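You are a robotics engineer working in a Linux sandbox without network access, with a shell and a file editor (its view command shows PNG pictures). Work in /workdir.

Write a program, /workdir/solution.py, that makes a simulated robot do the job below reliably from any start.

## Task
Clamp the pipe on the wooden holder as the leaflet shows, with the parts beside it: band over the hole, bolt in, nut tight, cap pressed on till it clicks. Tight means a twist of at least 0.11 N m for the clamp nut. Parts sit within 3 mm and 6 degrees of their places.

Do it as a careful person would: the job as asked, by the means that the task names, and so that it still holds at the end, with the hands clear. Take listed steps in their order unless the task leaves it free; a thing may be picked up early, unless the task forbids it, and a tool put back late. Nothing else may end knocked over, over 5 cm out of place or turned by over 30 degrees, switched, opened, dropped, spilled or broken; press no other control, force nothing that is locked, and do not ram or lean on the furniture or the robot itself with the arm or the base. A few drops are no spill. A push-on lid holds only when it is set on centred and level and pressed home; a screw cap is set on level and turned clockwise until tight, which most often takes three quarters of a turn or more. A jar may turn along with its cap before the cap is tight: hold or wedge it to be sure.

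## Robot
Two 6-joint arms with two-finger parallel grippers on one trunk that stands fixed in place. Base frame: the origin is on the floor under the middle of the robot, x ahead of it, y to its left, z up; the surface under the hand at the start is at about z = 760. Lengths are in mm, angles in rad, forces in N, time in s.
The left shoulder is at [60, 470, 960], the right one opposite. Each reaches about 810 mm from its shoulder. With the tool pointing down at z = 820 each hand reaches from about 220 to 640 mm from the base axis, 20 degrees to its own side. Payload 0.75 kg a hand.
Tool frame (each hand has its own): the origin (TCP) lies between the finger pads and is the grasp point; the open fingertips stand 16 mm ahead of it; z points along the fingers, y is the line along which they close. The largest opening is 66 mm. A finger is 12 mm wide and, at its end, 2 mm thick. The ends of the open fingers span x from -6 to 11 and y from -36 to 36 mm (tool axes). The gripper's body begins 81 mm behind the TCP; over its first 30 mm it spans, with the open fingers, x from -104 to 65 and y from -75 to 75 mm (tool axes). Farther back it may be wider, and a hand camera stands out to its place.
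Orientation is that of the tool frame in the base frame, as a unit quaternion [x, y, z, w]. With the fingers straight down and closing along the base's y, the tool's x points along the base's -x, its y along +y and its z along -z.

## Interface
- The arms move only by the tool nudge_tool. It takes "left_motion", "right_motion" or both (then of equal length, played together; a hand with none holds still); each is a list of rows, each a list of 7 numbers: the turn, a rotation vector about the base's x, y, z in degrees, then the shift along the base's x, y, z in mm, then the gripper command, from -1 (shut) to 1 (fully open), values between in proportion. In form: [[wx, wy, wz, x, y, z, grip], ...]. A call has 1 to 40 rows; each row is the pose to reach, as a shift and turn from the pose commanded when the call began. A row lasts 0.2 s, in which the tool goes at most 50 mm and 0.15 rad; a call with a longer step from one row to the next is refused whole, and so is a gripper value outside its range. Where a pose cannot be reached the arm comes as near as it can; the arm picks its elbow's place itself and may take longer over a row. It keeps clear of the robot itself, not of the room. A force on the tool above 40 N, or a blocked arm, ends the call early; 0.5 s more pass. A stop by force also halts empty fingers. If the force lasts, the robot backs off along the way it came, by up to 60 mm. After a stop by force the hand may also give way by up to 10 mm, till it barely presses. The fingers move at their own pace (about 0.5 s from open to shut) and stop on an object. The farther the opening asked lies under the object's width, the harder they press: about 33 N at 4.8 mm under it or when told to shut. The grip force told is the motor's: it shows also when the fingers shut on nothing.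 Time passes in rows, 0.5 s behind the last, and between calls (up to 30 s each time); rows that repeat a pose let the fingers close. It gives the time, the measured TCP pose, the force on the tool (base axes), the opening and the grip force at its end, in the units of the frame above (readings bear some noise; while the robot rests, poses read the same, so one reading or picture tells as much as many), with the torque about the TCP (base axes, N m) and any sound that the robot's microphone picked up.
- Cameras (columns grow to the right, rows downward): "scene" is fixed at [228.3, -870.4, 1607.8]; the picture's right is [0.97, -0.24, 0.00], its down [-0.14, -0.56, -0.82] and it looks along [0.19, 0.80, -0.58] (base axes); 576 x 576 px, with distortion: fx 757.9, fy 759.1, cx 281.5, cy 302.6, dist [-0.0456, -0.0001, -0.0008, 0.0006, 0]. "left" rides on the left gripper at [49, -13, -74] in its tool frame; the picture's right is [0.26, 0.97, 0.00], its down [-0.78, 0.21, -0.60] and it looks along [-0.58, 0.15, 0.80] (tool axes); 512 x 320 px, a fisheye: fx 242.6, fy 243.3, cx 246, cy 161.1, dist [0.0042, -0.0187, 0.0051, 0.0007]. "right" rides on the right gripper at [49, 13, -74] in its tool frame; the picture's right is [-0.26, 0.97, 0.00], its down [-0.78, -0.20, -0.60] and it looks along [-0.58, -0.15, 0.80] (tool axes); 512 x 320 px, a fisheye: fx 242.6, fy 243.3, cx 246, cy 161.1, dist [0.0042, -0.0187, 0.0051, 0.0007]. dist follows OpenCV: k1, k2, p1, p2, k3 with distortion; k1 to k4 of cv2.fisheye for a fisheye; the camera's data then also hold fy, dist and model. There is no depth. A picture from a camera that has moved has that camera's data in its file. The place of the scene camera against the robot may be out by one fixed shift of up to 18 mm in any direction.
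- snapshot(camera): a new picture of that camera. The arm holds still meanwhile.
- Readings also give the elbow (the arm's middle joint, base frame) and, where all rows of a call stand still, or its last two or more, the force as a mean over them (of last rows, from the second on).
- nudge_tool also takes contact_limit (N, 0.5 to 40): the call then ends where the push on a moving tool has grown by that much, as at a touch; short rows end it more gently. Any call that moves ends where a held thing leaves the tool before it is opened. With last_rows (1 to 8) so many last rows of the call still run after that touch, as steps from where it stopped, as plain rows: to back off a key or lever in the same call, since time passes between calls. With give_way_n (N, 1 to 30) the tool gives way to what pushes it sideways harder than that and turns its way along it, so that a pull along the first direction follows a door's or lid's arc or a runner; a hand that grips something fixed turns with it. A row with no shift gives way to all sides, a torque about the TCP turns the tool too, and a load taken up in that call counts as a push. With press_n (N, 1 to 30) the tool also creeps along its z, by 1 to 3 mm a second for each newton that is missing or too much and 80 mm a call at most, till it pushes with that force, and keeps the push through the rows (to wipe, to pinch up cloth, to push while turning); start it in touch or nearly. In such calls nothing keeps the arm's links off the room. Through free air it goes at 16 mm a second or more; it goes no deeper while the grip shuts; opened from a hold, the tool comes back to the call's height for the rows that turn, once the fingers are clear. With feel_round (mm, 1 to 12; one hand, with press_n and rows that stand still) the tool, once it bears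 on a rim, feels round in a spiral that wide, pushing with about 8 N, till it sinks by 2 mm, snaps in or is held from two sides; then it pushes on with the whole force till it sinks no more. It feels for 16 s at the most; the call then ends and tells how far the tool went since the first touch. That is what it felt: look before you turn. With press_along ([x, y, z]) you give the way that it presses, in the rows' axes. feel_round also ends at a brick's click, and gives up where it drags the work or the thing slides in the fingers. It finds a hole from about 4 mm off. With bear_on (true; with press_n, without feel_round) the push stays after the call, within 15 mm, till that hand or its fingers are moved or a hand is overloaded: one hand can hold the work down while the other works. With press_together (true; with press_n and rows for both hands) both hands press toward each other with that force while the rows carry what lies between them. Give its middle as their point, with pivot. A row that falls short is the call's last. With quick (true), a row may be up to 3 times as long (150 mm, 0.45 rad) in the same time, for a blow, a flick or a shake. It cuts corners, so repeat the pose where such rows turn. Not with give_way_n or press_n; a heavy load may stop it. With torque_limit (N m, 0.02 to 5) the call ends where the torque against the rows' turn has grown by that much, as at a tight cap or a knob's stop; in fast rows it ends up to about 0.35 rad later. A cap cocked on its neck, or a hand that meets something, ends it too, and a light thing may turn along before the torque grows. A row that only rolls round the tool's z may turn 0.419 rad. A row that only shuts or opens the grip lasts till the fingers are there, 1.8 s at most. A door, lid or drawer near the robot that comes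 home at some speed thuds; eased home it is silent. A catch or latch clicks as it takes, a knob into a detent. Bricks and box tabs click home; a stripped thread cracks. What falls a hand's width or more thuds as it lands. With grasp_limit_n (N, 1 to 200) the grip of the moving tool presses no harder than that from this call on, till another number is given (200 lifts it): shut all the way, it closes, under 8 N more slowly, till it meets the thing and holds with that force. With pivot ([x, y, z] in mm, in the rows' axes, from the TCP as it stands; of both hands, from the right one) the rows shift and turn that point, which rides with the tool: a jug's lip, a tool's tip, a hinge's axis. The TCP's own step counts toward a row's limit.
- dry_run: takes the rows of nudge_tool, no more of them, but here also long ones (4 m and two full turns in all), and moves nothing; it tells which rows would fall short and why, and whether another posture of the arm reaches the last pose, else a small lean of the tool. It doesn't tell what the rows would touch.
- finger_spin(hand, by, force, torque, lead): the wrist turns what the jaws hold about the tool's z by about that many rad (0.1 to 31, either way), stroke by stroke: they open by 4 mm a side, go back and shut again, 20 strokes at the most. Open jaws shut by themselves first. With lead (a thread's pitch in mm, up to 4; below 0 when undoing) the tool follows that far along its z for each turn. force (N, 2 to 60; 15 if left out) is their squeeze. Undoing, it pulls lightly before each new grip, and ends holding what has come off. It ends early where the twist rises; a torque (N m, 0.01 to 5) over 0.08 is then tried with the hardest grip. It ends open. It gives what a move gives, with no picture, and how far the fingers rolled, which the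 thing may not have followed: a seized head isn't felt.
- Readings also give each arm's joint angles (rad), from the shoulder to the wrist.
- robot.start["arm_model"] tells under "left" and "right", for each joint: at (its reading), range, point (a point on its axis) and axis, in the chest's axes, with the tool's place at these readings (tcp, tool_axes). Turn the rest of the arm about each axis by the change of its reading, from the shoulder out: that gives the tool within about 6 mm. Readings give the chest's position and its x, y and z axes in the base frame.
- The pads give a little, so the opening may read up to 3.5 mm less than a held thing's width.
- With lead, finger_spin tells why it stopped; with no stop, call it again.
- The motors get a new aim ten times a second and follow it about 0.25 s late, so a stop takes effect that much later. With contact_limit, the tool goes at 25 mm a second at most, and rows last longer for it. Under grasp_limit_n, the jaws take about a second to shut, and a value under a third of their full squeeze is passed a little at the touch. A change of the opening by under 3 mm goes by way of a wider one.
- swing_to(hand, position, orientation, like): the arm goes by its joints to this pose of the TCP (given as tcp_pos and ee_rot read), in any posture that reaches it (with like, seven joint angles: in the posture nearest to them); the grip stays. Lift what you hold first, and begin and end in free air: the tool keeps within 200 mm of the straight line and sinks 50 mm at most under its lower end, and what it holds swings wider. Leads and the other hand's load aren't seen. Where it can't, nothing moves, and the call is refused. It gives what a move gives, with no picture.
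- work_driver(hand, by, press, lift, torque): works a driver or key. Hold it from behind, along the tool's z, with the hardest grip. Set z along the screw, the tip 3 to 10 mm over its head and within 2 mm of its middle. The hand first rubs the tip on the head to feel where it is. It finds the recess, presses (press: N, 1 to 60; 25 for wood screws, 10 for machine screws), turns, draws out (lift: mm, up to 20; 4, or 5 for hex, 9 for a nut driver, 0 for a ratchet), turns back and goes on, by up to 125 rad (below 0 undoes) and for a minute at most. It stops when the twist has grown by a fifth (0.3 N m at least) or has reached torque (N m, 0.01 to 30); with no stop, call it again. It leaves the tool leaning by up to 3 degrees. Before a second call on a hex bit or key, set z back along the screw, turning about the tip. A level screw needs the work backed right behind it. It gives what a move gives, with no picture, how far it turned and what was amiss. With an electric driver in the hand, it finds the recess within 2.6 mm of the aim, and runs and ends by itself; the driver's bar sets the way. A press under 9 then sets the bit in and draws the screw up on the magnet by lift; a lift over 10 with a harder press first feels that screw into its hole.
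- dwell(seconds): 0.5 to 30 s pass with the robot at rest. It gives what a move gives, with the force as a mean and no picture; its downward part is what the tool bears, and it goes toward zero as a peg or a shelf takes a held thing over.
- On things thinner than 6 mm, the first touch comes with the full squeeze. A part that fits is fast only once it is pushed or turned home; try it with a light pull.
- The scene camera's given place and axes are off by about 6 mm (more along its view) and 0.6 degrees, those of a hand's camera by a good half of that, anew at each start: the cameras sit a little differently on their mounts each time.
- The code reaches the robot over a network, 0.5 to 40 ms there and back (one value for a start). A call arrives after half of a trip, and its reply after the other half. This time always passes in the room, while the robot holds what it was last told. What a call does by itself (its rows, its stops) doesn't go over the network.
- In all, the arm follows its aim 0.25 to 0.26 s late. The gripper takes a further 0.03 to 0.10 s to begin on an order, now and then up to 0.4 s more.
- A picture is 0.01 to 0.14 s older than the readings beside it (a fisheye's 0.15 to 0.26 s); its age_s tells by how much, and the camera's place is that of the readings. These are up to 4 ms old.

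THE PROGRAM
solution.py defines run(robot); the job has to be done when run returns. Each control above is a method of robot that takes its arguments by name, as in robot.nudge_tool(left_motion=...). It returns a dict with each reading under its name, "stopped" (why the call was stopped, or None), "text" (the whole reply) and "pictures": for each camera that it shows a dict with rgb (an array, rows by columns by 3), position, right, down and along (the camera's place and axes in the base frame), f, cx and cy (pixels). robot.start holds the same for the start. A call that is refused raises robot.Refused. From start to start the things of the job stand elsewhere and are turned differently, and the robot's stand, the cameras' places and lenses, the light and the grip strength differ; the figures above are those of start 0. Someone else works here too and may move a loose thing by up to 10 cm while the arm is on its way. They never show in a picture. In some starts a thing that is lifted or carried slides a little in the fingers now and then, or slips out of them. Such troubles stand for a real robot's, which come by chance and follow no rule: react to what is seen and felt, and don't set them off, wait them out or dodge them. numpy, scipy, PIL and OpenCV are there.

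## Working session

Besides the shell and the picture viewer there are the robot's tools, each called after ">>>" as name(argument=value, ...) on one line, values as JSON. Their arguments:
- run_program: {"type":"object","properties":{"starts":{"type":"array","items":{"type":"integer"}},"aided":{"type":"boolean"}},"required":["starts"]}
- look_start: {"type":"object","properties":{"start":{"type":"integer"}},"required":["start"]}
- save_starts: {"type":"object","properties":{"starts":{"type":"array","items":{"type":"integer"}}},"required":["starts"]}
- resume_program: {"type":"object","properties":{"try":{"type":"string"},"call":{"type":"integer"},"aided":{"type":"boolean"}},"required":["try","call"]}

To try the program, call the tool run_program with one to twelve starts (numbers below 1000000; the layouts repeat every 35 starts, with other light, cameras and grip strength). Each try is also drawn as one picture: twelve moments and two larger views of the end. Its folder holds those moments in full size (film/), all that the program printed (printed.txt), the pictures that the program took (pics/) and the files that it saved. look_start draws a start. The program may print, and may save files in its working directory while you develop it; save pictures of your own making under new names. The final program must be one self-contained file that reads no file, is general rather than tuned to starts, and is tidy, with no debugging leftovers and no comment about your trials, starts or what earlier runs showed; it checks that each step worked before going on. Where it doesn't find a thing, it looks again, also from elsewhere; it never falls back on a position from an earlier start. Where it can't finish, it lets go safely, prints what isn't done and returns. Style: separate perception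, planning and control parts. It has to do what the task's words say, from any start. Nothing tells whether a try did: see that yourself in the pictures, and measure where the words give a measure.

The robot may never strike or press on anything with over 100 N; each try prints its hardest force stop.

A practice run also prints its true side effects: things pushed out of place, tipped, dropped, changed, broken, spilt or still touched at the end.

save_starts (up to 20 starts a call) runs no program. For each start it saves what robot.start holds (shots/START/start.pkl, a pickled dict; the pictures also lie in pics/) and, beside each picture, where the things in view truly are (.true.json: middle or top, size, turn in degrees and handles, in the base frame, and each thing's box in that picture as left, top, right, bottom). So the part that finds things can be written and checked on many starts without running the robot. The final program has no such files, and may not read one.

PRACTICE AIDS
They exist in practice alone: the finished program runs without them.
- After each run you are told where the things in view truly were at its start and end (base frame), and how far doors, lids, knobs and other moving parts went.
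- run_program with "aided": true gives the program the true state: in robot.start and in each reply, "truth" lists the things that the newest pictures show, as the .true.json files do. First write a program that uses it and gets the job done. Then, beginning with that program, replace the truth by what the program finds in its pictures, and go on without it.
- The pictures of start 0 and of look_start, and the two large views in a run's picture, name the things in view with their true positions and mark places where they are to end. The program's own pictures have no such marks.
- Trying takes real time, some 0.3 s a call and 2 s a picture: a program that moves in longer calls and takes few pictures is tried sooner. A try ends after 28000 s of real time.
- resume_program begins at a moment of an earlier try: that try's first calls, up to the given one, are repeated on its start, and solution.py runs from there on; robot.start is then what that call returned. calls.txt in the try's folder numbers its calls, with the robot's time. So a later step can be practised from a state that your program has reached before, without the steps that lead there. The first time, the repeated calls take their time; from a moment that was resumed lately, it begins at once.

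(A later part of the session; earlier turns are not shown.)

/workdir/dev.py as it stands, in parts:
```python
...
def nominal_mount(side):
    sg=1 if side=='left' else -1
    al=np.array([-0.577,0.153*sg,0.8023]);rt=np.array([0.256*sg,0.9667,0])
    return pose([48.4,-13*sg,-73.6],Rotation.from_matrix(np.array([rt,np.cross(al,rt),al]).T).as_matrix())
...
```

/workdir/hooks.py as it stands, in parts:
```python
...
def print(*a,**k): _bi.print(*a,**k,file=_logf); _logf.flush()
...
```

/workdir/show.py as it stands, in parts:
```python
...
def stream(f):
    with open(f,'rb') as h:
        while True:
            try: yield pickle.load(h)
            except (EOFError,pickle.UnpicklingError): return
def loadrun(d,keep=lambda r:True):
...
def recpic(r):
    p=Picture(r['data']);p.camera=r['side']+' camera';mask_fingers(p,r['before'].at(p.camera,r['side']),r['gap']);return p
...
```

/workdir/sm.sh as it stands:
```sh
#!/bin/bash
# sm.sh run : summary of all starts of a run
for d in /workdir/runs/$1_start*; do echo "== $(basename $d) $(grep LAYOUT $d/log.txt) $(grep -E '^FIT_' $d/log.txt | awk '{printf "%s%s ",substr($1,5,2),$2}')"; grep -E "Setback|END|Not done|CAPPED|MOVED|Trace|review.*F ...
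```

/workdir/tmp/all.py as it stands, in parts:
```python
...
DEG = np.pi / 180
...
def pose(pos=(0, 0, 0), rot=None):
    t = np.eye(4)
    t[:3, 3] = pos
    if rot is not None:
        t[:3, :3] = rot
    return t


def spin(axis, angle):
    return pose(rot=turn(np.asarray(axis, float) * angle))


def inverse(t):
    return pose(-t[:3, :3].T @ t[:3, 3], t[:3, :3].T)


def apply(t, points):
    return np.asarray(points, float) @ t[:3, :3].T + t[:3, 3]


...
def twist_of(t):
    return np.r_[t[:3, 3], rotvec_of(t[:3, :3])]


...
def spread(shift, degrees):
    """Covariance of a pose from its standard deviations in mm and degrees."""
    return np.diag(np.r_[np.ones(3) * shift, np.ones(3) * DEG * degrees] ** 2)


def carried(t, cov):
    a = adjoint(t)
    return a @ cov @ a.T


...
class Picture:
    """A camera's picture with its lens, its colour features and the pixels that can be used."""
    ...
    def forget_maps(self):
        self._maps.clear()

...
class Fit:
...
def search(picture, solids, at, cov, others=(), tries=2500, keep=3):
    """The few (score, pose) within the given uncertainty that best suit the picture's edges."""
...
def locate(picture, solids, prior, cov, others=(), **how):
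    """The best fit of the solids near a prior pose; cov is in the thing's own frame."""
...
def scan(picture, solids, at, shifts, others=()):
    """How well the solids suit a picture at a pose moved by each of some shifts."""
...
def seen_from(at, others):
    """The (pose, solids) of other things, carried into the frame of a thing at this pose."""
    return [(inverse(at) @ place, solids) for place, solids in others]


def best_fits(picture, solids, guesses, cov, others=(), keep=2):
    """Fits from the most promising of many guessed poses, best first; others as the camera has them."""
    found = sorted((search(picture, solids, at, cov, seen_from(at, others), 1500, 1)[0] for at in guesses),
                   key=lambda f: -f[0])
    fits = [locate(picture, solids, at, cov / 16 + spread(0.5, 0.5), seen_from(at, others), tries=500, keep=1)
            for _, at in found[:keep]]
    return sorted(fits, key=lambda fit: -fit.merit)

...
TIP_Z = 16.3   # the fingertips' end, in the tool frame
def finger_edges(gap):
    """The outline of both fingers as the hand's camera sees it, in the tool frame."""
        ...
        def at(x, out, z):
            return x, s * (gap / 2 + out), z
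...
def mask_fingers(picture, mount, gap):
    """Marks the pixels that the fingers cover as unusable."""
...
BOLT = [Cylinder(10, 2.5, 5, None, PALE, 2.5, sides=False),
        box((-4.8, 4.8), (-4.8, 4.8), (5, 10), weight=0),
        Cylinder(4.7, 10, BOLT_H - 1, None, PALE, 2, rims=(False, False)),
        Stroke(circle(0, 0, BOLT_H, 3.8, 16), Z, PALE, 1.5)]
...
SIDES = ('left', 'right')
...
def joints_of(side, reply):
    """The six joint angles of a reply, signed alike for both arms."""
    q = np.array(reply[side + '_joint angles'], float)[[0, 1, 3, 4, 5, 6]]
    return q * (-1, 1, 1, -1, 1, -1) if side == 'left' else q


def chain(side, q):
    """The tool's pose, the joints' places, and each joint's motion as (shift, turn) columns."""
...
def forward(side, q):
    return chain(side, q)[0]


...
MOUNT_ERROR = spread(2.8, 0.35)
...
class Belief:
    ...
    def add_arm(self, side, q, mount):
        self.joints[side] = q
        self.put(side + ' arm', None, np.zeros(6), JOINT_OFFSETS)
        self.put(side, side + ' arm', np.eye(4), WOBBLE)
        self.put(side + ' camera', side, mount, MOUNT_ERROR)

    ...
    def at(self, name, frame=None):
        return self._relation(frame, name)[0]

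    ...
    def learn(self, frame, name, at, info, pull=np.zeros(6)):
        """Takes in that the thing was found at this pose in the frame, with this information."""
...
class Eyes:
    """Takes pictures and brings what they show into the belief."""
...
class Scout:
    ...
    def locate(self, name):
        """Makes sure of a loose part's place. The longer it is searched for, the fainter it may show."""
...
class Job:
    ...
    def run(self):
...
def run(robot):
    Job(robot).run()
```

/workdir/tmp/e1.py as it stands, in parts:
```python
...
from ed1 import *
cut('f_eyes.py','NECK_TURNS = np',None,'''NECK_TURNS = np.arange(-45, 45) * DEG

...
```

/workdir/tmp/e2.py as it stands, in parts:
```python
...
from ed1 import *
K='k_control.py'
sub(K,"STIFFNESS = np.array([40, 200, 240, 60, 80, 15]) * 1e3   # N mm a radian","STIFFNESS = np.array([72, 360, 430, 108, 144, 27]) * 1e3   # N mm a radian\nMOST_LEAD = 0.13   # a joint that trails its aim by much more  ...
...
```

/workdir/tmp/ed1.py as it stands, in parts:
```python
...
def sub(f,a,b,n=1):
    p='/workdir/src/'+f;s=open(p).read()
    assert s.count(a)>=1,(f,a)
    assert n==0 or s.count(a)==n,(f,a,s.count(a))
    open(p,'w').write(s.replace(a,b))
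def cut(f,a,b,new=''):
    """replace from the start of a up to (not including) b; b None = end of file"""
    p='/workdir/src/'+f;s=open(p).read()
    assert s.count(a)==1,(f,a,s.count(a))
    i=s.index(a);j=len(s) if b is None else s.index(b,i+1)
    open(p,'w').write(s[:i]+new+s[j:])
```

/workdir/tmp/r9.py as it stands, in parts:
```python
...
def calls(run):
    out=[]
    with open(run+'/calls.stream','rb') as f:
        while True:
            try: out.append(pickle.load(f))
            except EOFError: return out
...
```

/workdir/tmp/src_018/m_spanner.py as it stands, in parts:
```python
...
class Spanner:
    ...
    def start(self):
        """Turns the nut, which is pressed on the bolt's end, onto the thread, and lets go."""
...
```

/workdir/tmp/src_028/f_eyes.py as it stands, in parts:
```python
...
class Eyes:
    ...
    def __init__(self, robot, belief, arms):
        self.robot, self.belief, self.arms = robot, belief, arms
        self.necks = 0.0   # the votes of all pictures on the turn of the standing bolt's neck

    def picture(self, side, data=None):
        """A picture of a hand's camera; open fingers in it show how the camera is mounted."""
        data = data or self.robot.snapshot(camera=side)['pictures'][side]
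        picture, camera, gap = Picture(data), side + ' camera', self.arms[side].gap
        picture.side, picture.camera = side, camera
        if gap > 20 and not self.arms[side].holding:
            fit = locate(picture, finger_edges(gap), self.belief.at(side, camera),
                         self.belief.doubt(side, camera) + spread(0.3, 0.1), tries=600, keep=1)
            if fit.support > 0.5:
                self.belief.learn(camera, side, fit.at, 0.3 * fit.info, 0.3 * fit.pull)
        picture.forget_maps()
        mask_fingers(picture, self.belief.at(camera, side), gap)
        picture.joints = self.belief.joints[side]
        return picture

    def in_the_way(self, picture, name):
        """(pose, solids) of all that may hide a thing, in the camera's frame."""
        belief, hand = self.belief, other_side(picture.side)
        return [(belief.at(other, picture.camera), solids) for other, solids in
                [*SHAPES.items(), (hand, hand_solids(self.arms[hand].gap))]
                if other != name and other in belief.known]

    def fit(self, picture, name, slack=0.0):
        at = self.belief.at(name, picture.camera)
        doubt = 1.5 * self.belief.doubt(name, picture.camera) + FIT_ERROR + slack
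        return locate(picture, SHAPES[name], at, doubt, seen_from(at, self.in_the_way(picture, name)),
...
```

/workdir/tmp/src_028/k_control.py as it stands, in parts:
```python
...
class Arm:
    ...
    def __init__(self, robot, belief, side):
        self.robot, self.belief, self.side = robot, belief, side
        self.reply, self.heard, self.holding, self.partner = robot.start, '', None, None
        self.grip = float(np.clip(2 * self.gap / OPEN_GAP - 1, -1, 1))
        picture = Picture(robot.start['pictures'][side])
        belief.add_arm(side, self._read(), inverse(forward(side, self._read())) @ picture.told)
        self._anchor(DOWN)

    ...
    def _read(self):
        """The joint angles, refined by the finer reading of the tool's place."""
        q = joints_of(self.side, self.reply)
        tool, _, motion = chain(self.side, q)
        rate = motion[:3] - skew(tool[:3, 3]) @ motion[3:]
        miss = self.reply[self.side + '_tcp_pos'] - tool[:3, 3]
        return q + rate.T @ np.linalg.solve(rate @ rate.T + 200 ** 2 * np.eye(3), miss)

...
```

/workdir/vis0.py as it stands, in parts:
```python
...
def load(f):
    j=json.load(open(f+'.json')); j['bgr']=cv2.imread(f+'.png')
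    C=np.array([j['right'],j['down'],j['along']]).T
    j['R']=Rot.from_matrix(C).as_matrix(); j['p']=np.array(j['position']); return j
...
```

```bash
cd /workdir/tmp && cat > e31.py <<'EOF'
from ed1 import *
sub('f_eyes.py','''        self.necks = 0.0   # the votes of all pictures on the turn of the standing bolt's neck
''','''        self.necks = 0.0   # the votes of all pictures on the turn of the standing bolt's neck
        self.tips = {side: [] for side in SIDES}   # where cameras that are not yet gauged saw the fingertips
''')
cut('f_eyes.py','    def picture(self, side, data=None):','    def in_the_way(','''    def picture(self, side, data=None):
        """A picture of a hand's camera, with its own fingers masked."""
        arm = self.arms[side]
        picture = Picture(data or self.robot.snapshot(camera=side)['pictures'][side])
        picture.side, picture.camera, picture.joints = side, side + ' camera', arm.q
        if side in self.tips and arm.gap > 20 and not arm.holding:
            self.gauge_mount(picture, arm)
            picture.forget_maps()
        mask_fingers(picture, self.belief.at(picture.camera, side), arm.gap)
        return picture

    def gauge_mount(self, picture, arm):
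        """Open fingers show how the camera is mounted; that is taken in once three pictures agree."""
        fit = locate(picture, finger_edges(arm.gap), inverse(arm.mount), carried(arm.mount, MOUNT_ERROR), tries=1500)
        if fit.support < 0.6:
            return
        between, tips = pose((3.5, 0, TIP_Z)), self.tips[arm.side]
        tips.append((fit.at @ between)[:3, 3])
        agreeing = [tip for tip in tips if np.linalg.norm(tip - tips[-1]) < 0.8]
        if len(agreeing) > 2:
            tool = pose(np.mean(agreeing, 0), fit.at[:3, :3]) @ inverse(between)
            self.belief.learn(picture.camera, arm.side, tool, np.linalg.inv(carried(between, spread(0.15, 2))))
            del self.tips[arm.side]

''')
sub('k_control.py','''        picture = Picture(robot.start['pictures'][side])
        belief.add_arm(side, self._read(), inverse(forward(side, self._read())) @ picture.told)
''','''        self.mount = inverse(forward(side, self._read())) @ Picture(robot.start['pictures'][side]).told
        belief.add_arm(side, self._read(), self.mount)
''')
EOF
python3 e31.py; cd ..; cat > tmp/m5.py <<'EOF'
from show import *
from multiprocessing import Pool
def one(run):
    R=loadrun(run,lambda r:r['no']<=420)
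    s=run[5:];out=[]
    for side in SIDES:
        rr=[r for r in R if r['side']==side];M0=nominal_mount(side)
        op=[r for r in rr if r['gap']>20 and not r['holding'][side]]
        op=op[:8]+op[8::max(1,len(op)//8)]
        T=[];first=None;G=[]
        for r in op:
            f=locate(Picture(r['data']),finger_edges(r['gap']),inverse(M0),carried(M0,spread(2.8,0.35)),tries=1500)
            if f.support>0.6:
                T.append(apply(f.at,(3.5,0,TIP_Z)));G.append(r['gap'])
                ag=[t for t in T if np.linalg.norm(t-T[-1])<0.8]
                if first is None and len(ag)>2: first=(r['no'],np.mean(ag,0))
        T=np.array(T);G=np.array(G)
        if first is None: s+=' %s NONE'%side[0];continue
        ref=np.median(T[G<50],0) if (G<50).sum()>1 else np.median(T,0)
        e=M0[:3,:3]@(ref-first[1]);out.append(e)
        s+='  %s #%d %d/%d narrow%d %s'%(side[0],first[0],len(T),len(op),(G<50).sum(),e.round(1))
    return s,out
runs=[r for r in sorted(sum([glob.glob('runs/%s_start*'%n) for n in sys.argv[1:]],[])) if os.path.exists(r+'/pics.stream')]
with Pool(8) as p: res=p.map(one,runs)
for s,_ in res: print(s)
o=sum((o for _,o in res),[]);print(np.mean(o,0),np.std(o,0))
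EOF
grep -n "def nominal_mount" -A6 dev.py; nproc; time ./py tmp/m5.py 029 030
```

```text
51:def nominal_mount(side):
52-    sg=1 if side=='left' else -1
53-    al=np.array([-0.577,0.153*sg,0.8023]);rt=np.array([0.256*sg,0.9667,0])
54-    return pose([48.4,-13*sg,-73.6],Rotation.from_matrix(np.array([rt,np.cross(al,rt),al]).T).as_matrix())
55-def handpic(f,gap=66.1,mount=None):
56-    side='left' if 'left' in os.path.basename(f) else 'right'
57-    pic=Picture(loadpic(f))
2
029_start107  l #5 16/16 narrow5 [ 0.  -0.  -0.4]  r #10 15/16 narrow0 [-0.   0.   0.1]
029_start109  l #5 13/15 narrow2 [ 0.4 -0.1 -1.1]  r #12 15/16 narrow0 [ 0.  0. -0.]
029_start110  l #15 15/16 narrow0 [ 0.  -0.  -0.1]  r #10 12/16 narrow2 [ 0.1  0.1 -0.6]
029_start111  l #5 15/16 narrow0 [-0.  0.  0.]  r #10 12/16 narrow2 [-0.1  0.  -0.4]
029_start116  l #23 11/16 narrow2 [ 0.2 -0.  -0.8]  r #10 15/15 narrow0 [-0.1  0.   0. ]
029_start117  l #5 12/16 narrow1 [-0.  -0.  -0.1]  r #10 16/16 narrow1 [-0.  -0.   0.2]
029_start123  l #5 12/16 narrow3 [-0.  -0.  -0.3]  r #10 15/16 narrow0 [-0.  0. -0.]
029_start129  l #5 16/16 narrow3 [-0.4  0.   0.6]  r #10 16/16 narrow0 [-0.  0. -0.]
029_start130  l #15 12/15 narrow1 [ 0.  -0.  -0.1]  r #10 15/16 narrow0 [-0.   0.   0.1]
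029_start135  l #5 14/16 narrow4 [-0.1 -0.1 -0.4]  r #10 16/16 narrow0 [-0.  -0.   0.3]
030_start140  l #5 12/15 narrow1 [ 0.1 -0.1 -0.2]  r #10 12/16 narrow0 [-0.  0.  0.]
030_start141  l #5 13/16 narrow2 [ 0.  -0.  -0.6]  r #10 15/16 narrow0 [0.  0.  0.1]
030_start142  l #5 13/16 narrow1 [ 0. -0. -0.]  r #10 16/16 narrow1 [ 0.   0.1 -0. ]
030_start143  l #5 11/15 narrow1 [ 0. -0. -0.]  r #10 14/15 narrow0 [ 0.1  0.1 -0.1]
030_start144  l #5 14/15 narrow2 [-0.1  0.1  0.1]  r #12 15/16 narrow0 [ 0.   0.  -0.1]
030_start145  l #5 15/15 narrow0 [ 0.  0. -0.]  r #10 12/16 narrow2 [-0.1  0.1  0. ]
030_start146  l #5 15/15 narrow0 [ 0.  -0.  -0.1]  r #10 15/16 narrow0 [-0.  -0.   0.1]
030_start147  l #5 14/15 narrow2 [ 0.1 -0.1 -0.7]  r #10 14/16 narrow0 [-0.   0.   0.1]
030_start148  l #5 15/16 narrow1 [ 0.1  0.  -0.2]  r #10 15/15 narrow1 [-0. -0. -0.]
030_start149  l #5 11/15 narrow0 [ 0.1 -0.  -0.4]  r #10 16/16 narrow1 [0. 0. 0.]
[ 0.    0.   -0.12] [0.11 0.04 0.31]
real	0m19.077s
user	0m27.696s
sys	0m8.754s
```

```bash
cd /workdir && cat > tmp/s5.py <<'EOF'
from show import *
from multiprocessing import Pool
class A: pass
def eyes_of(r):
    B=r['before'];arms={}
    for s in SIDES:
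        arms[s]=A();arms[s].gap=r['gaps'][s];arms[s].holding=r['holding'][s]
    return Eyes(None,B,arms)
def one(run):
    R=loadrun(run,lambda r:'bolt' in r['holding'].values() and r['no']<420);out=[]
    for r in R:
        if not any(w in r['where'] for w in('shove_band','lift','approach')): continue
        E=eyes_of(r);B=E.belief;p=recpic(r);p.side=r['side'];side=B.parents['bolt']
        tool=B.at(side,p.camera);pads=pose(13*Z);ang=np.arange(-75,76,15)
        g=[tool@pads@spin(Y,a*DEG)@inverse(pads)@B.values['bolt'] for a in ang]
        t=time.time()
        cov=spread(1.5,2)+carried(inverse(B.values['bolt'])@pads,spread(0,6*Y))
        f=best_fits(p,BOLT,g,cov,E.in_the_way(p,'bolt'),3)[0]
        d=twist_of(inverse(tool)@f.at@inverse(B.values['bolt']))
        out.append('%s #%d %s %s swing %.0f sup %.2f n%d true t%s  %.2fs'%(run[-3:],r['no'],'own' if side==r['side'] else 'oth',r['where'][-3],d[4]/DEG,f.support,f.count,r['truth'].get('bolt',{}).get('tilt'),time.time()-t))
    return out
with Pool(2) as p:
    for o in p.map(one,['runs/'+a for a in sys.argv[1:]]): print('\n'.join(o))
EOF
./py tmp/s5.py 030_start148 030_start147 030_start141| cut -c1-80
```

```text
148 #174 own fetch swing -3 sup 0.48 n29 true t1  0.15s
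148 #242 own fetch swing -1 sup 0.46 n35 true t1  0.13s
148 #244 own fit_bolt swing 1 sup 0.49 n33 true t3  0.12s
148 #247 own g swing 0 sup 0.43 n35 true t3  0.12s
148 #248 oth g swing 15 sup 0.43 n55 true t3  0.11s
148 #251 own shove_band swing -22 sup 0.39 n17 true t38  0.14s
148 #252 oth shove_band swing -26 sup 0.44 n61 true t38  0.11s
148 #257 own shove_band swing 5 sup 0.22 n29 true t68  0.12s
148 #258 oth shove_band swing -54 sup 0.31 n49 true t68  0.11s
148 #263 own shove_band swing 7 sup 0.27 n30 true t73  0.13s
148 #264 oth shove_band swing -60 sup 0.44 n55 true t73  0.12s
148 #269 own shove_band swing 6 sup 0.33 n27 true t72  0.13s
148 #270 oth shove_band swing -53 sup 0.41 n57 true t72  0.11s
147 #171 own fetch swing -0 sup 0.47 n37 true t1  0.14s
147 #173 own fit_bolt swing 15 sup 0.34 n44 true t1  0.13s
147 #176 own g swing -0 sup 0.49 n37 true t1  0.13s
147 #177 oth g swing 1 sup 0.37 n47 true t1  0.11s
147 #180 own shove_band swing 14 sup 0.29 n40 true t1  0.14s
147 #181 oth shove_band swing 83 sup 0.30 n58 true t1  0.11s
147 #183 own shove_band swing 14 sup 0.33 n43 true t1  0.13s
147 #184 oth shove_band swing 82 sup 0.31 n54 true t1  0.11s
147 #270 own fetch swing -1 sup 0.47 n37 true t1  0.12s
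147 #272 own fit_bolt swing 1 sup 0.27 n38 true t0  0.13s
147 #275 own g swing 0 sup 0.36 n38 true t1  0.13s
147 #276 oth g swing 3 sup 0.36 n50 true t1  0.11s
141 #160 own fetch swing 0 sup 0.45 n39 true t1  0.12s
141 #162 own fit_bolt swing 0 sup 0.42 n39 true t1  0.12s
141 #165 own g swing -0 sup 0.39 n37 true t0  0.13s
141 #166 oth g swing 0 sup 0.47 n44 true t0  0.11s
141 #170 own shove_band swing -2 sup 0.26 n37 true t0  0.12s
141 #171 oth shove_band swing 2 sup 0.36 n50 true t0  0.10s
141 #173 own shove_band swing -0 sup 0.29 n37 true t2  0.13s
141 #174 oth shove_band swing 3 sup 0.32 n41 true t2  0.10s
```

```bash
cd /workdir && cat > tmp/s6.py <<'EOF'
from show import *
from multiprocessing import Pool
class A: pass
def eyes_of(r):
    B=r['before'];arms={}
    for s in SIDES:
        arms[s]=A();arms[s].gap=r['gaps'][s];arms[s].holding=r['holding'][s]
    return Eyes(None,B,arms)
def one(run):
    R=loadrun(run,lambda r:'bolt' in r['holding'].values() and r['no']<420);out=[];prev=None
    for r in R:
        if not any(w in r['where'] for w in('shove_band','lift','approach','hook_band','put_down')): continue
        E=eyes_of(r);B=E.belief;p=recpic(r);p.side=r['side'];side=B.parents['bolt']
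        tool=B.at(side,p.camera);pads=pose(13*Z);ang=np.arange(-80,81,5)
        g=[tool@pads@spin(Y,a*DEG)@inverse(pads)@B.values['bolt'] for a in ang]
        sh=np.array([(x,0,z) for x in(-3,-2,-1,0,1,2,3) for z in (-3,-2,-1,0,1,2,3)])@tool[:3,:3].T
        oth=E.in_the_way(p,'bolt')
        S=np.array([scan(p,BOLT,at,sh,seen_from(at,oth)).max() for at in g])
        own=side==r['side']
        t='%s #%d %s %s t%s: %d (%.1f vs %.1f)'%(run[-3:],r['no'],'own' if own else 'oth',r['where'][-3][:5],r['truth'].get('bolt',{}).get('tilt'),ang[S.argmax()],S.max(),S[15:18].max())
        if own: prev=S;out.append(t)
        else:
            J=S+prev;out[-1]+=' | oth %d (%.1f vs %.1f) | joint %d (%.1f vs %.1f)'%(ang[S.argmax()],S.max(),S[15:18].max(),ang[J.argmax()],J.max(),J[15:18].max())
    return out
with Pool(2) as p:
    for o in p.map(one,['runs/'+a for a in sys.argv[1:]]): print('\n'.join(o))
EOF
./py tmp/s6.py 030_start148 030_start147 030_start141| cut -c1-120
```

```text
148 #174 own fetch t1: 0 (0.5 vs 0.5)
148 #242 own fetch t1: -5 (0.5 vs 0.5)
148 #244 own fit_b t3: 0 (0.5 vs 0.5)
148 #247 own g t3: 0 (0.3 vs 0.3) | oth -10 (1.8 vs 1.8) | joint 0 (2.0 vs 2.0)
148 #251 own shove t38: 70 (-0.4 vs -0.6) | oth -35 (1.7 vs 1.1) | joint -30 (1.2 vs 0.5)
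148 #257 own shove t68: 15 (-0.4 vs -0.5) | oth 15 (0.5 vs 0.1) | joint 15 (0.1 vs -0.4)
148 #263 own shove t73: -25 (-0.2 vs -0.4) | oth -60 (1.4 vs 0.3) | joint -55 (0.9 vs -0.1)
148 #269 own shove t72: 10 (-0.2 vs -0.2) | oth -60 (1.4 vs 0.2) | joint -55 (0.9 vs -0.0)
148 #273 own hook_ t71: -60 (-0.1 vs -0.9) | oth -80 (1.3 vs -0.8) | joint -80 (0.7 vs -1.7)
148 #283 own hook_ t70: -60 (-0.0 vs -0.7) | oth -55 (1.3 vs -0.5) | joint -55 (1.2 vs -1.2)
148 #286 own hook_ t71: -60 (-0.0 vs -0.8) | oth -70 (1.4 vs -0.1) | joint -70 (1.2 vs -0.8)
148 #289 own hook_ t73: -65 (-0.1 vs -0.6) | oth -70 (1.4 vs 0.0) | joint -70 (1.1 vs -0.7)
148 #292 own hook_ t74: -60 (-0.1 vs -0.8) | oth -70 (2.3 vs 0.2) | joint -65 (2.1 vs -0.6)
148 #298 own g t71: -60 (-0.2 vs -0.6)
147 #171 own fetch t1: 5 (0.7 vs 0.7)
147 #173 own fit_b t1: 10 (-0.0 vs -0.0)
147 #176 own g t1: 0 (0.7 vs 0.7) | oth 0 (1.8 vs 1.8) | joint 0 (2.5 vs 2.5)
147 #180 own shove t1: -10 (-0.2 vs -0.2) | oth 0 (0.6 vs 0.6) | joint 0 (0.4 vs 0.4)
147 #183 own shove t1: 5 (0.1 vs 0.1) | oth 0 (0.6 vs 0.6) | joint 5 (0.6 vs 0.6)
147 #187 own hook_ t1: 0 (1.0 vs 1.0) | oth 5 (1.4 vs 1.4) | joint 5 (2.4 vs 2.4)
147 #191 own hook_ t3: 0 (0.7 vs 0.7) | oth 10 (0.9 vs 0.8) | joint 5 (1.4 vs 1.4)
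147 #194 own hook_ t3: 0 (0.7 vs 0.7) | oth 5 (0.9 vs 0.9) | joint 0 (1.6 vs 1.6)
147 #197 own hook_ t2: 0 (0.4 vs 0.4) | oth 0 (0.6 vs 0.6) | joint 0 (1.0 vs 1.0)
147 #200 own hook_ t1: 5 (0.8 vs 0.8) | oth 5 (1.2 vs 1.2) | joint 5 (2.1 vs 2.1)
147 #203 own hook_ t0: 0 (1.0 vs 1.0) | oth 5 (1.4 vs 1.4) | joint 0 (2.3 vs 2.3)
147 #206 own hook_ t2: 0 (0.7 vs 0.7) | oth 5 (0.9 vs 0.9) | joint 0 (1.6 vs 1.6)
147 #209 own hook_ t3: 0 (0.5 vs 0.5) | oth 5 (1.0 vs 1.0) | joint 5 (1.5 vs 1.5)
147 #212 own hook_ t3: 0 (0.4 vs 0.4) | oth 5 (0.6 vs 0.6) | joint 5 (1.0 vs 1.0)
147 #215 own hook_ t0: 5 (0.8 vs 0.8) | oth 5 (1.1 vs 1.1) | joint 5 (1.8 vs 1.8)
147 #218 own hook_ t0: 0 (1.0 vs 1.0) | oth 0 (1.5 vs 1.5) | joint 0 (2.5 vs 2.5)
147 #221 own hook_ t3: 0 (0.7 vs 0.7) | oth 5 (1.2 vs 1.2) | joint 5 (1.9 vs 1.9)
147 #224 own hook_ t3: 0 (0.5 vs 0.5) | oth 5 (1.1 vs 1.1) | joint 0 (1.6 vs 1.6)
147 #227 own hook_ t3: 0 (0.4 vs 0.4) | oth 5 (0.8 vs 0.8) | joint 0 (1.1 vs 1.1)
147 #230 own hook_ t1: 5 (0.8 vs 0.8) | oth 0 (1.2 vs 1.2) | joint 0 (2.0 vs 2.0)
147 #235 own g t0: 0 (0.9 vs 0.9)
147 #270 own fetch t1: 0 (0.6 vs 0.6)
147 #272 own fit_b t0: 10 (0.0 vs -0.0)
147 #275 own g t1: 0 (0.3 vs 0.3) | oth 0 (0.6 vs 0.6) | joint 0 (1.0 vs 1.0)
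147 #279 own hook_ t1: 5 (1.0 vs 1.0) | oth 0 (1.8 vs 1.8) | joint 5 (2.8 vs 2.8)
147 #289 own hook_ t2: 0 (0.7 vs 0.7) | oth 5 (1.4 vs 1.4) | joint 5 (2.1 vs 2.1)
147 #292 own hook_ t2: -10 (0.5 vs 0.5) | oth 0 (0.8 vs 0.8) | joint 0 (1.3 vs 1.3)
147 #295 own hook_ t4: 5 (0.3 vs 0.3) | oth 0 (0.5 vs 0.5) | joint 0 (0.8 vs 0.8)
141 #160 own fetch t1: 5 (1.2 vs 1.2)
141 #162 own fit_b t1: 0 (0.9 vs 0.9)
141 #165 own g t0: 0 (0.6 vs 0.6) | oth 5 (2.3 vs 2.3) | joint 5 (2.8 vs 2.8)
141 #170 own shove t0: -50 (-0.4 vs -0.5) | oth 0 (1.4 vs 1.4) | joint 0 (0.9 vs 0.9)
141 #173 own shove t2: 0 (-0.4 vs -0.4) | oth 10 (1.2 vs 1.2) | joint 0 (0.8 vs 0.8)
141 #177 own hook_ t1: 5 (1.1 vs 1.1) | oth -5 (2.4 vs 2.4) | joint 5 (3.4 vs 3.4)
141 #186 own hook_ t2: 0 (1.1 vs 1.1) | oth 0 (1.8 vs 1.8) | joint 0 (2.9 vs 2.9)
141 #189 own hook_ t2: 0 (0.7 vs 0.7) | oth 0 (1.3 vs 1.3) | joint 0 (2.0 vs 2.0)
141 #192 own hook_ t3: 0 (0.5 vs 0.5) | oth 10 (0.9 vs 0.9) | joint 0 (1.4 vs 1.4)
```

```bash
cd /workdir && grep -c "robot's body" runs/*/log.txt | grep -v ":0"; grep -h "robot's body" runs/030_start148/log.txt | head -3; cat > tmp/b1.py <<'EOF'
from show import *
import re
for run in sorted(glob.glob('runs/*')):
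    if not os.path.exists(run+'/log.txt') or not os.path.exists(run+'/calls.stream'): continue
    ns=[int(re.search(r'#(\d+)',l).group(1)) for l in open(run+'/log.txt') if "would meet" in l]
    if not ns: continue
    C=list(stream(run+'/calls.stream'))
    for n in ns[:4]:
        k,kw,rep,_=C[n];side='left' if 'left_motion' in kw else 'right'
        q=joints_of(side,rep);T,P,_=chain(side,q)
        print(run[5:],n,side,q,'tcp',T[:3,3].round(),'z',T[:3,2],'x',T[:3,0],'wrist',P[3].round())
EOF
./py tmp/b1.py
```

```text
runs/020_start18/log.txt:1
runs/024_start22/log.txt:1
runs/025_start13/log.txt:1
runs/030_start148/log.txt:13
  #362 nudge_tool: left hand out of reach, approached as far as the arm can: row 1 (row 1: the arm would meet the robot's body; short by 6.0 mm and 0.0 rad)
  #364 nudge_tool: left hand out of reach, approached as far as the arm can: row 4 (row 4: the arm would meet the robot's body; short by 7.0 mm and 0.0 rad)
  #374 nudge_tool: left hand out of reach, approached as far as the arm can: row 21 (row 21: the arm would meet the robot's body; short by 5.0 mm and 0.0 rad)
020_start18 496 right [ 1.22  0.55  1.64 -0.1   0.93  0.23] tcp [230. -46. 813.] z [ 0.08  0.   -1.  ] x [-0.49 -0.87 -0.04] wrist [ 214.  -46. 1012.]
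024_start22 563 right [ 1.39  0.91  1.42 -1.33  1.11  2.24] tcp [324.  16. 800.] z [ 0.89  0.02 -0.46] x [-0.46  0.01 -0.89] wrist [147.  13. 892.]
025_start13 180 right [ 1.43  0.79  1.66 -1.41  1.06  2.31] tcp [299. -13. 803.] z [ 0.88  0.08 -0.47] x [-0.46 -0.09 -0.88] wrist [123. -29. 896.]
030_start148 362 left [-1.3   0.26  2.31  1.21  0.73  0.87] tcp [270. 175. 831.] z [ 0.66 -0.04 -0.75] x [ 0.75 -0.03  0.66] wrist [139. 183. 982.]
030_start148 364 left [-1.31  0.26  2.31  1.22  0.73  0.87] tcp [269. 174. 833.] z [ 0.66 -0.04 -0.75] x [ 0.75 -0.03  0.66] wrist [138. 182. 983.]
030_start148 374 left [-1.26  0.23  2.36  1.19  0.61  0.94] tcp [262. 186. 820.] z [ 0.58 -0.07 -0.81] x [ 0.81 -0.07  0.59] wrist [145. 200. 982.]
030_start148 375 left [-1.27  0.27  2.3   1.14  0.69  0.97] tcp [270. 182. 823.] z [ 0.61 -0.01 -0.79] x [ 0.79 -0.05  0.61] wrist [148. 184. 981.]
```

```bash
cd /workdir && cat tmp/r9.py; ./sm.sh 030 | grep -A6 "start146"; ./py tmp/r9.py 030_start146 440 490 | cut -c1-170
```

```text
import sys,pickle,glob,numpy as np
np.set_printoptions(precision=1,suppress=True,linewidth=200)
def calls(run):
    out=[]
    with open(run+'/calls.stream','rb') as f:
        while True:
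            try: out.append(pickle.load(f))
            except EOFError: return out
run='runs/'+sys.argv[1];a,b=int(sys.argv[2]),int(sys.argv[3])
C=calls(run);last={}
for i,(k,kw,rep,t) in enumerate(C):
    if k!='nudge_tool': continue
    s='left' if 'left_motion' in kw else 'right'
    rows=np.array(kw[s+'_motion'])
    q=np.array(rep[s+'_joint angles']);p=np.array(rep[s+'_tcp_pos'])
    if a<=i<=b and s in last:
        print(i,s[0],len(rows),'cmd',rows[-1,:6],'g%.1f'%rows[-1,6],'dp',p-last[s][1],'dq',(1000*(q-last[s][0]))[[0,1,3,4,5,6]].round(0),'F',rep[s+'_contact_force'],'gap',rep[s+'_finger_gap'])
    last[s]=(q,p)
== 030_start146 LAYOUT 6 [467.29999999999995, -40.3] BA#47 BO#94 NU#170 NU#319 NU#511 CA#722 
  MOVED nut [393.0, 32.0, 764.0] -> [370.0, 87.0, 764.0] -132.0 0 at #238
Setback: the nut was not found.
Setback: the fingers did not find the nut.
END calls 762 wall 1888 cpu 72 mem 266 {'nudge_tool': (509, 1583), 'snapshot': (253, 233)}
== 030_start147 LAYOUT 7 [467.29999999999995, 9.700000000000003] BA#54 BA#93 BO#145 BO#249 NU#327 NU#649 CA#713 
Setback: the band slipped out of the fingers.
440 r 1 cmd [ 0.1 -0.2  0.8  0.7  1.5  2.3] g-1.0 dp [-0.6 -1.  -1.7] dq [ 0. -2.  7.  0. -1. -3.] F [0.2, -0.9, -1.4] gap 13.5
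441 r 8 cmd [ -0.8   0.7   0.   -0.6  -0.8 -19.6] g-1.0 dp [ 1.4  2.  -3.7] dq [  0.   7.   0.   0. -16.  -4.] F [-6.2, -7.4, 6.5] gap 13.5
442 r 9 cmd [  8.    4.6 -59.4   1.4   0.5  14.3] g-1.0 dp [-0.1 -1.1  0.6] dq [   0.    0.   -2.   -1.    7. 1039.] F [1.6, 0.3, 0.6] gap 13.5
443 r 6 cmd [ 1.1 -0.9  0.3  1.5  1.4 16.5] g-1.0 dp [-0.7 -0.9  4.3] dq [ 0. -7.  0. -2. 10.  1.] F [0.0, 0.4, -4.9] gap 13.5
446 r 24 cmd [-9.2 -6.7 59.4 -0.5 -4.1  4.3] g-1.0 dp [-0.3  0.3  9.1] dq [    4.   -21.     7.    -5.     2. -1050.] F [7.0, 9.1, -2.4] gap 13.5
447 r 2 cmd [ -1.4   1.2   0.1  -1.8  -1.5 -20. ] g-1.0 dp [-1.  -1.3 -7.1] dq [-2. 12.  0.  0.  0.  0.] F [-5.2, -6.9, 1.3] gap 13.5
450 r 1 cmd [ 1.  -0.6  0.3 -0.4  4.7  7. ] g-1.0 dp [0.  2.  0.4] dq [ 0.  0.  0.  8. -7. -7.] F [-2.5, -1.8, -1.3] gap 13.5
451 r 1 cmd [-0.2  0.1 -0.5 -0.7 -1.8 -3.8] g-1.0 dp [ 0.2  0.6 -2.2] dq [  0.   0.   7.   0. -14.   2.] F [5.1, 5.9, 0.5] gap 13.5
454 r 1 cmd [ 0.2 -0.3 -0.2  1.3  1.   1.7] g-1.0 dp [-0.1 -1.6 -0.3] dq [ 0.  0.  2. -5.  4.  7.] F [-0.4, -1.7, 0.3] gap 13.5
455 r 8 cmd [ -0.9   0.8  -0.   -0.7  -0.7 -18.6] g-1.0 dp [ 2.   1.4 -5.4] dq [  0.  13.  -2.  -3. -14.   1.] F [-6.8, -7.1, 5.3] gap 13.5
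456 r 9 cmd [  8.6   4.8 -59.4   1.4   0.7  12.6] g-1.0 dp [-0.2 -1.8  0.3] dq [   0.    0.   -4.   -4.   14. 1044.] F [-4.1, -6.0, -1.5] gap 13.5
457 r 6 cmd [ 0.7 -0.8  0.5  1.1  0.4 16.2] g-1.0 dp [-0.3 -0.6  2.8] dq [ 0. -2. -5.  2. 12.  0.] F [5.0, 7.1, -6.0] gap 13.5
460 r 5 cmd [ -1.8   0.   -0.5   1.3  -5.5 -18.6] g-1.0 dp [ 1.1 -0.6 -3.2] dq [  4.   0.  12. -21. -19.  10.] F [5.0, 7.1, 2.4] gap 13.5
461 r 2 cmd [ 0.3 -0.3  0.5 -0.6  3.3  2.6] g-0.3 dp [-0.1 -0.2  0.1] dq [0. 0. 0. 0. 0. 0.] F [-1.6, -1.0, -0.9] gap 23.7
464 r 5 cmd [-1.   4.7  0.4  3.2 -0.8 -9.7] g-0.3 dp [ 2.3  1.2 -3.6] dq [ -20.   59. -106.   56.   97.  -43.] F [-9.5, -10.7, 0.3] gap 23.7
465 r 33 cmd [   8.2    9.1 -119.2   -6.8    2.3    6.1] g-0.3 dp [-5.4  0.9  0.2] dq [    0.     0.     0.    24.    16. -4192.] F [-3.7, -1.4, -1.4] gap 23.7
466 r 1 cmd [-0.2 -0.4 -0.4  1.3 -0.5  0.4] g-0.3 dp [ 1.  -0.5 -0.2] dq [ 0.  0. -2. -7.  0. -2.] F [0.1, -0.5, -0.2] gap 23.7
467 r 3 cmd [ 0.  -0.   0.1  0.   0.3 -0.1] g-1.0 dp [0.1 0.  0.1] dq [0. 0. 0. 0. 0. 0.] F [0.9, -0.2, 0.1] gap 13.7
468 r 40 cmd [-4.6 -4.9 62.5  2.3 -1.1  0.2] g-1.0 dp [0.9 0.8 2.4] dq [   4.    0.   -8.  -12.    4. 5180.] F [-0.6, -0.1, 0.6] gap 13.7
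469 r 2 cmd [  1.1   1.2 -14.8  -0.6   0.   -0. ] g-1.0 dp [-0.1  0.3 -0.2] dq [  0.   0.   0.   2.   0. 260.] F [3.7, 4.9, 0.7] gap 13.7
470 r 2 cmd [ 0.3 -0.3  0.7 -0.4  2.8  2.4] g-0.3 dp [0.2 0.2 1.8] dq [ 0.  0. -6.  0.  5.  2.] F [-6.3, -7.8, -1.3] gap 23.7
473 r 1 cmd [ -1.2   0.8  -0.1  -1.1  -2.3 -12.3] g-0.3 dp [-1.  -1.2 -7.8] dq [ 0. 16. -5.  0.  5.  0.] F [-9.6, -10.0, 0.4] gap 23.7
474 r 1 cmd [ 0.7 -0.6 -0.1  2.2  2.7 11.1] g-0.3 dp [1.4 1.7 3.4] dq [  0.   0. -12.   0.   7.   0.] F [-5.5, -6.8, -1.5] gap 23.7
475 r 40 cmd [  4.9   5.4 -67.   -3.3   2.1  -1.3] g-0.3 dp [-1.4  3.3  5.3] dq [    0.     0.   -16.    17.    12. -5107.] F [-8.5, -10.4, 0.6] gap 23.7
476 r 1 cmd [-0.5 -0.6  7.3  0.1 -0.4 -0. ] g-0.3 dp [ 0.5  0.7 -0.2] dq [   0.    0.    0.    0.   -5. -129.] F [0.6, 0.9, 1.4] gap 23.7
477 r 1 cmd [-0.7  0.3 -0.  -1.7 -3.3 -5.2] g-0.3 dp [-1.3 -3.6 -6.6] dq [  0.   0.  21.  -7. -10.  -2.] F [2.3, 2.4, 0.6] gap 23.7
478 r 3 cmd [ 0.5 -0.4  0.1  1.9  2.4  3.6] g-1.0 dp [-0.2  0.2  1.7] dq [ 0.  0. -5.  2.  8.  0.] F [-5.0, -5.9, 0.0] gap 13.7
479 r 4 cmd [-1.3  0.2 -0.2 -0.4 -4.5  1.4] g-1.0 dp [-0.4 -3.3  0.9] dq [ 0.  0. -2. -9. 18.  0.] F [-6.6, -7.1, -1.1] gap 13.7
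480 r 40 cmd [-4.6 -3.5 66.7  2.9 -1.3  1.1] g-1.0 dp [ 2.7 -0.8  4. ] dq [   3.    0.  -16.  -22.   12. 5121.] F [-1.5, -1.4, 0.4] gap 13.7
481 r 1 cmd [ 0.5  0.4 -7.3 -0.4  0.  -0. ] g-1.0 dp [-1.3  0.5 -0.1] dq [  0.   0.   0.   5.   2. 117.] F [-4.2, -4.3, 0.2] gap 13.7
482 r 2 cmd [-0.  -0.1  0.9 -0.9  2.   3.9] g-0.3 dp [-0.2 -0.1  0.1] dq [0. 0. 0. 0. 1. 7.] F [-5.0, -4.5, -1.7] gap 23.5
485 r 1 cmd [  0.1   0.7   0.   -3.5  -1.  -10.4] g-0.3 dp [-1.8 -0.3 -9.8] dq [  0.   2.  32.   7. -34.  -5.] F [6.7, 9.1, -0.8] gap 23.5
486 r 40 cmd [  4.4   3.9 -67.1  -1.6   3.6   0.5] g-0.3 dp [-4.6  5.4  4.4] dq [    6.    -4.    -9.    22.     6. -5107.] F [-9.3, -10.0, 0.1] gap 23.5
487 r 1 cmd [-0.5 -0.4  7.3  0.1 -0.4 -0. ] g-0.3 dp [1.1 0.6 0.4] dq [  -2.    0.   -2.   -1.   -3. -129.] F [1.4, 2.9, 1.0] gap 23.5
488 r 1 cmd [-0.7 -0.7 -0.3  0.1 -1.6 -0.1] g-0.3 dp [ 1.3 -2.9 -2.5] dq [  0.   0.   9. -14.  -3.   0.] F [4.8, 6.3, -0.1] gap 23.5
489 r 1 cmd [ 0.5 -0.4 -0.   1.7  2.1  2.6] g-0.3 dp [0.5 1.8 4. ] dq [  2.   0. -12.   0.   6.   0.] F [2.4, 3.9, 1.2] gap 23.5
490 r 1 cmd [-0.6  0.3  0.  -2.  -2.3 -3.1] g-0.3 dp [-0.5  0.  -1.2] dq [ 3.  0.  2. -5. -1.  0.] F [2.4, 4.7, 1.1] gap 23.5
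```

```bash
cd /workdir && cat > tmp/k5.py <<'EOF'
import sys,pickle,glob,numpy as np
def calls(run):
    out=[]
    with open(run+'/calls.stream','rb') as f:
        while True:
            try: out.append(pickle.load(f))
            except EOFError: return out
for run in sorted(sum([glob.glob('runs/%s_start*'%n) for n in sys.argv[1:]],[])):
    C=calls(run);last={};ev={'left':[],'right':[]};N={'left':0,'right':0}
    for i,(k,kw,rep,t) in enumerate(C):
        if k!='nudge_tool': continue
        s='left' if 'left_motion' in kw else 'right'
        rows=np.array(kw[s+'_motion']);q=np.array(rep[s+'_joint angles'])
        if rep['stopped']: ev[s].append('|')
        if s in last and (abs(rows[-1,6]-last[s][1])>0.01):
            dq=(1000*(q-last[s][0]))[[0,1,3]];N[s]+=1
            for j in range(3):
                if abs(dq[j])>3.5: ev[s].append('wse'[j]+'%+d'%round(dq[j]))
        last[s]=(q,rows[-1,6])
    print(run[-3:],' ;; '.join('%s%d %s'%(s[0],N[s],' '.join(ev[s])) for s in ev))
EOF
python3 tmp/k5.py 029 030 | cut -c1-260
```

```text
107 l89 w-4 e+4 e-10 e+5 e+5 e-7 e+9 e-9 e+7 e+5 s-6 e+9 e+4 e+5 e-13 w-4 e+5 e+5 e+5 e+7 e+7 e+4 e-4 e+5 s-4 e+6 s-4 e+8 e-4 | e-11 s+4 e-11 e+9 | e-10 e-4 | s-5 e+7 ;; r19 e-12 s-4 e-6 s-4 e-7 e-14
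109 l42 e-4 e-12 e+7 s+4 | s-5 ;; r10 s+7 w-5 s-5 e+7 s+5 e-14 w-4 e+7
110 l0  ;; r95 e-7 s-4 e+8 e-7 s-5 s-5 e+11 e-5 e-5 e+4 e-4 e-5 e-6 e+6 e+9 e-12 s-4 e+5 e+5 | e-16 e-14
111 l5 e-4 ;; r45 s-6 e+7 e-4 e-5 e-7 e-4 | s-4 | e-9
116 l33 e-4 s+5 | e-4 ;; r0 
117 l46 w-5 s-6 e+7 s-5 w-4 e+5 e-7 e+5 e-5 s-5 e+6 s-5 e+7 e+5 e-5 e-7 e-7 | e-5 | s+9 e-8 e-8 s-4 ;; r19 e-12 e-8 s-4 s+4 e-11
123 l32 e+4 e+7 e+5 e+14 e-4 | ;; r5 | s-6 e+7
129 l32 w+7 s-5 e+5 e+5 s-4 e-5 e+4 | e-4 ;; r14 
130 l47 w-5 s-11 e+8 e+5 e+8 | w-5 s-5 e+5 e+7 e+6 e+4 e-5 e+11 e+6 e+4 e+5 e+5 e+4 e+7 | e-6 s-6 e+5 w-4 e+4 e-11 ;; r10 e-4 e+6 e-9
135 l33 w-5 s-7 e+5 s-5 e+4 e-7 | ;; r5 e-26 e-5 e-12
140 l38 w-7 s-7 e+7 e-5 e+4 e-4 e-7 e-4 e-4 | e-7 s-4 ;; r9 e-18 e-9
141 l34 w-5 s-5 e+8 e-5 s-5 e+6 e-4 e-4 e-4 e-5 e-9 e-6 e-5 | e-5 e+4 s-7 ;; r9 e-7
142 l81 w-4 e-5 e-17 e-5 e-5 e-18 e-13 e-7 e-6 e-14 e-5 e-16 e-4 e-18 e-11 e-10 e-4 e-21 e-16 e-7 e-5 e-4 e-5 e-14 e-9 e-10 e-12 e-4 e-20 e-7 e-13 e-12 e-10 e-20 e-9 e-7 e-5 e-7 e-24 e-5 e-5 e-4 e-11 e-5 e-23 e-12 e-28 e-12 e-7 s+4 e-7 | e-6 w-7 s-7 e+5 ;; r19
143 l33 e-7 w+4 s-4 e+5 s-4 e+5 e-5 e-7 e-7 | e-12 e-5 s-4 e-7 ;; r9 s+4 e-11 w-4 s-5 e+7
144 l42 e-4 e-6 s-4 e-5 s+4 e-5 e-4 e-5 e-5 | e-7 e+9 ;; r10 e-14 w-4 e+5 e-5 e+7 w-4 s-4 e+5
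145 l0  ;; r91 e-7 e+11 e-9 e-5 e-7 e-4 e-5 e-5 e-12 e-14 e-10 | e-9 s-4 e-4
146 l5  ;; r55 s-4 s-5 s-5 e-8 e-6 e-5 e-5 e-5 e-7 e-6 e-4 e-6 e+4 e-4 |
147 l57 s-4 w-6 s-6 e+5 s-6 e+5 e+5 e-8 e-5 e-5 e-8 e-8 e-5 e-11 e-7 e+5 | | e+5 e+7 e+5 e+4 s-6 e+11 | e-8 | e+4 | e+7 s-7 e+7 ;; r14 e-7 |
148 l145 e-4 e-5 | w+6 s-5 w+68 s-148 w+82 s-184 w+85 s-150 e-40 w+92 s-24 e-147 w+43 s-127 e-24 w+66 s-164 w+77 s-168 w+78 s-145 e-35 w+85 s-44 e-129 w+40 s-131 e-31 w+74 s-167 w+76 s-171 w+77 s-150 e-30 w+80 s-47 e-126 w+28 s-126 e-22 w+59 s-162 w+63 s-190 e
149 l32 w-4 s-7 e+7 s-4 e+5 e-10 e-4 e-5 e-5 | e-4 s-5 e-5 ;; r9 e-14 e-4 s+5 w+4
```

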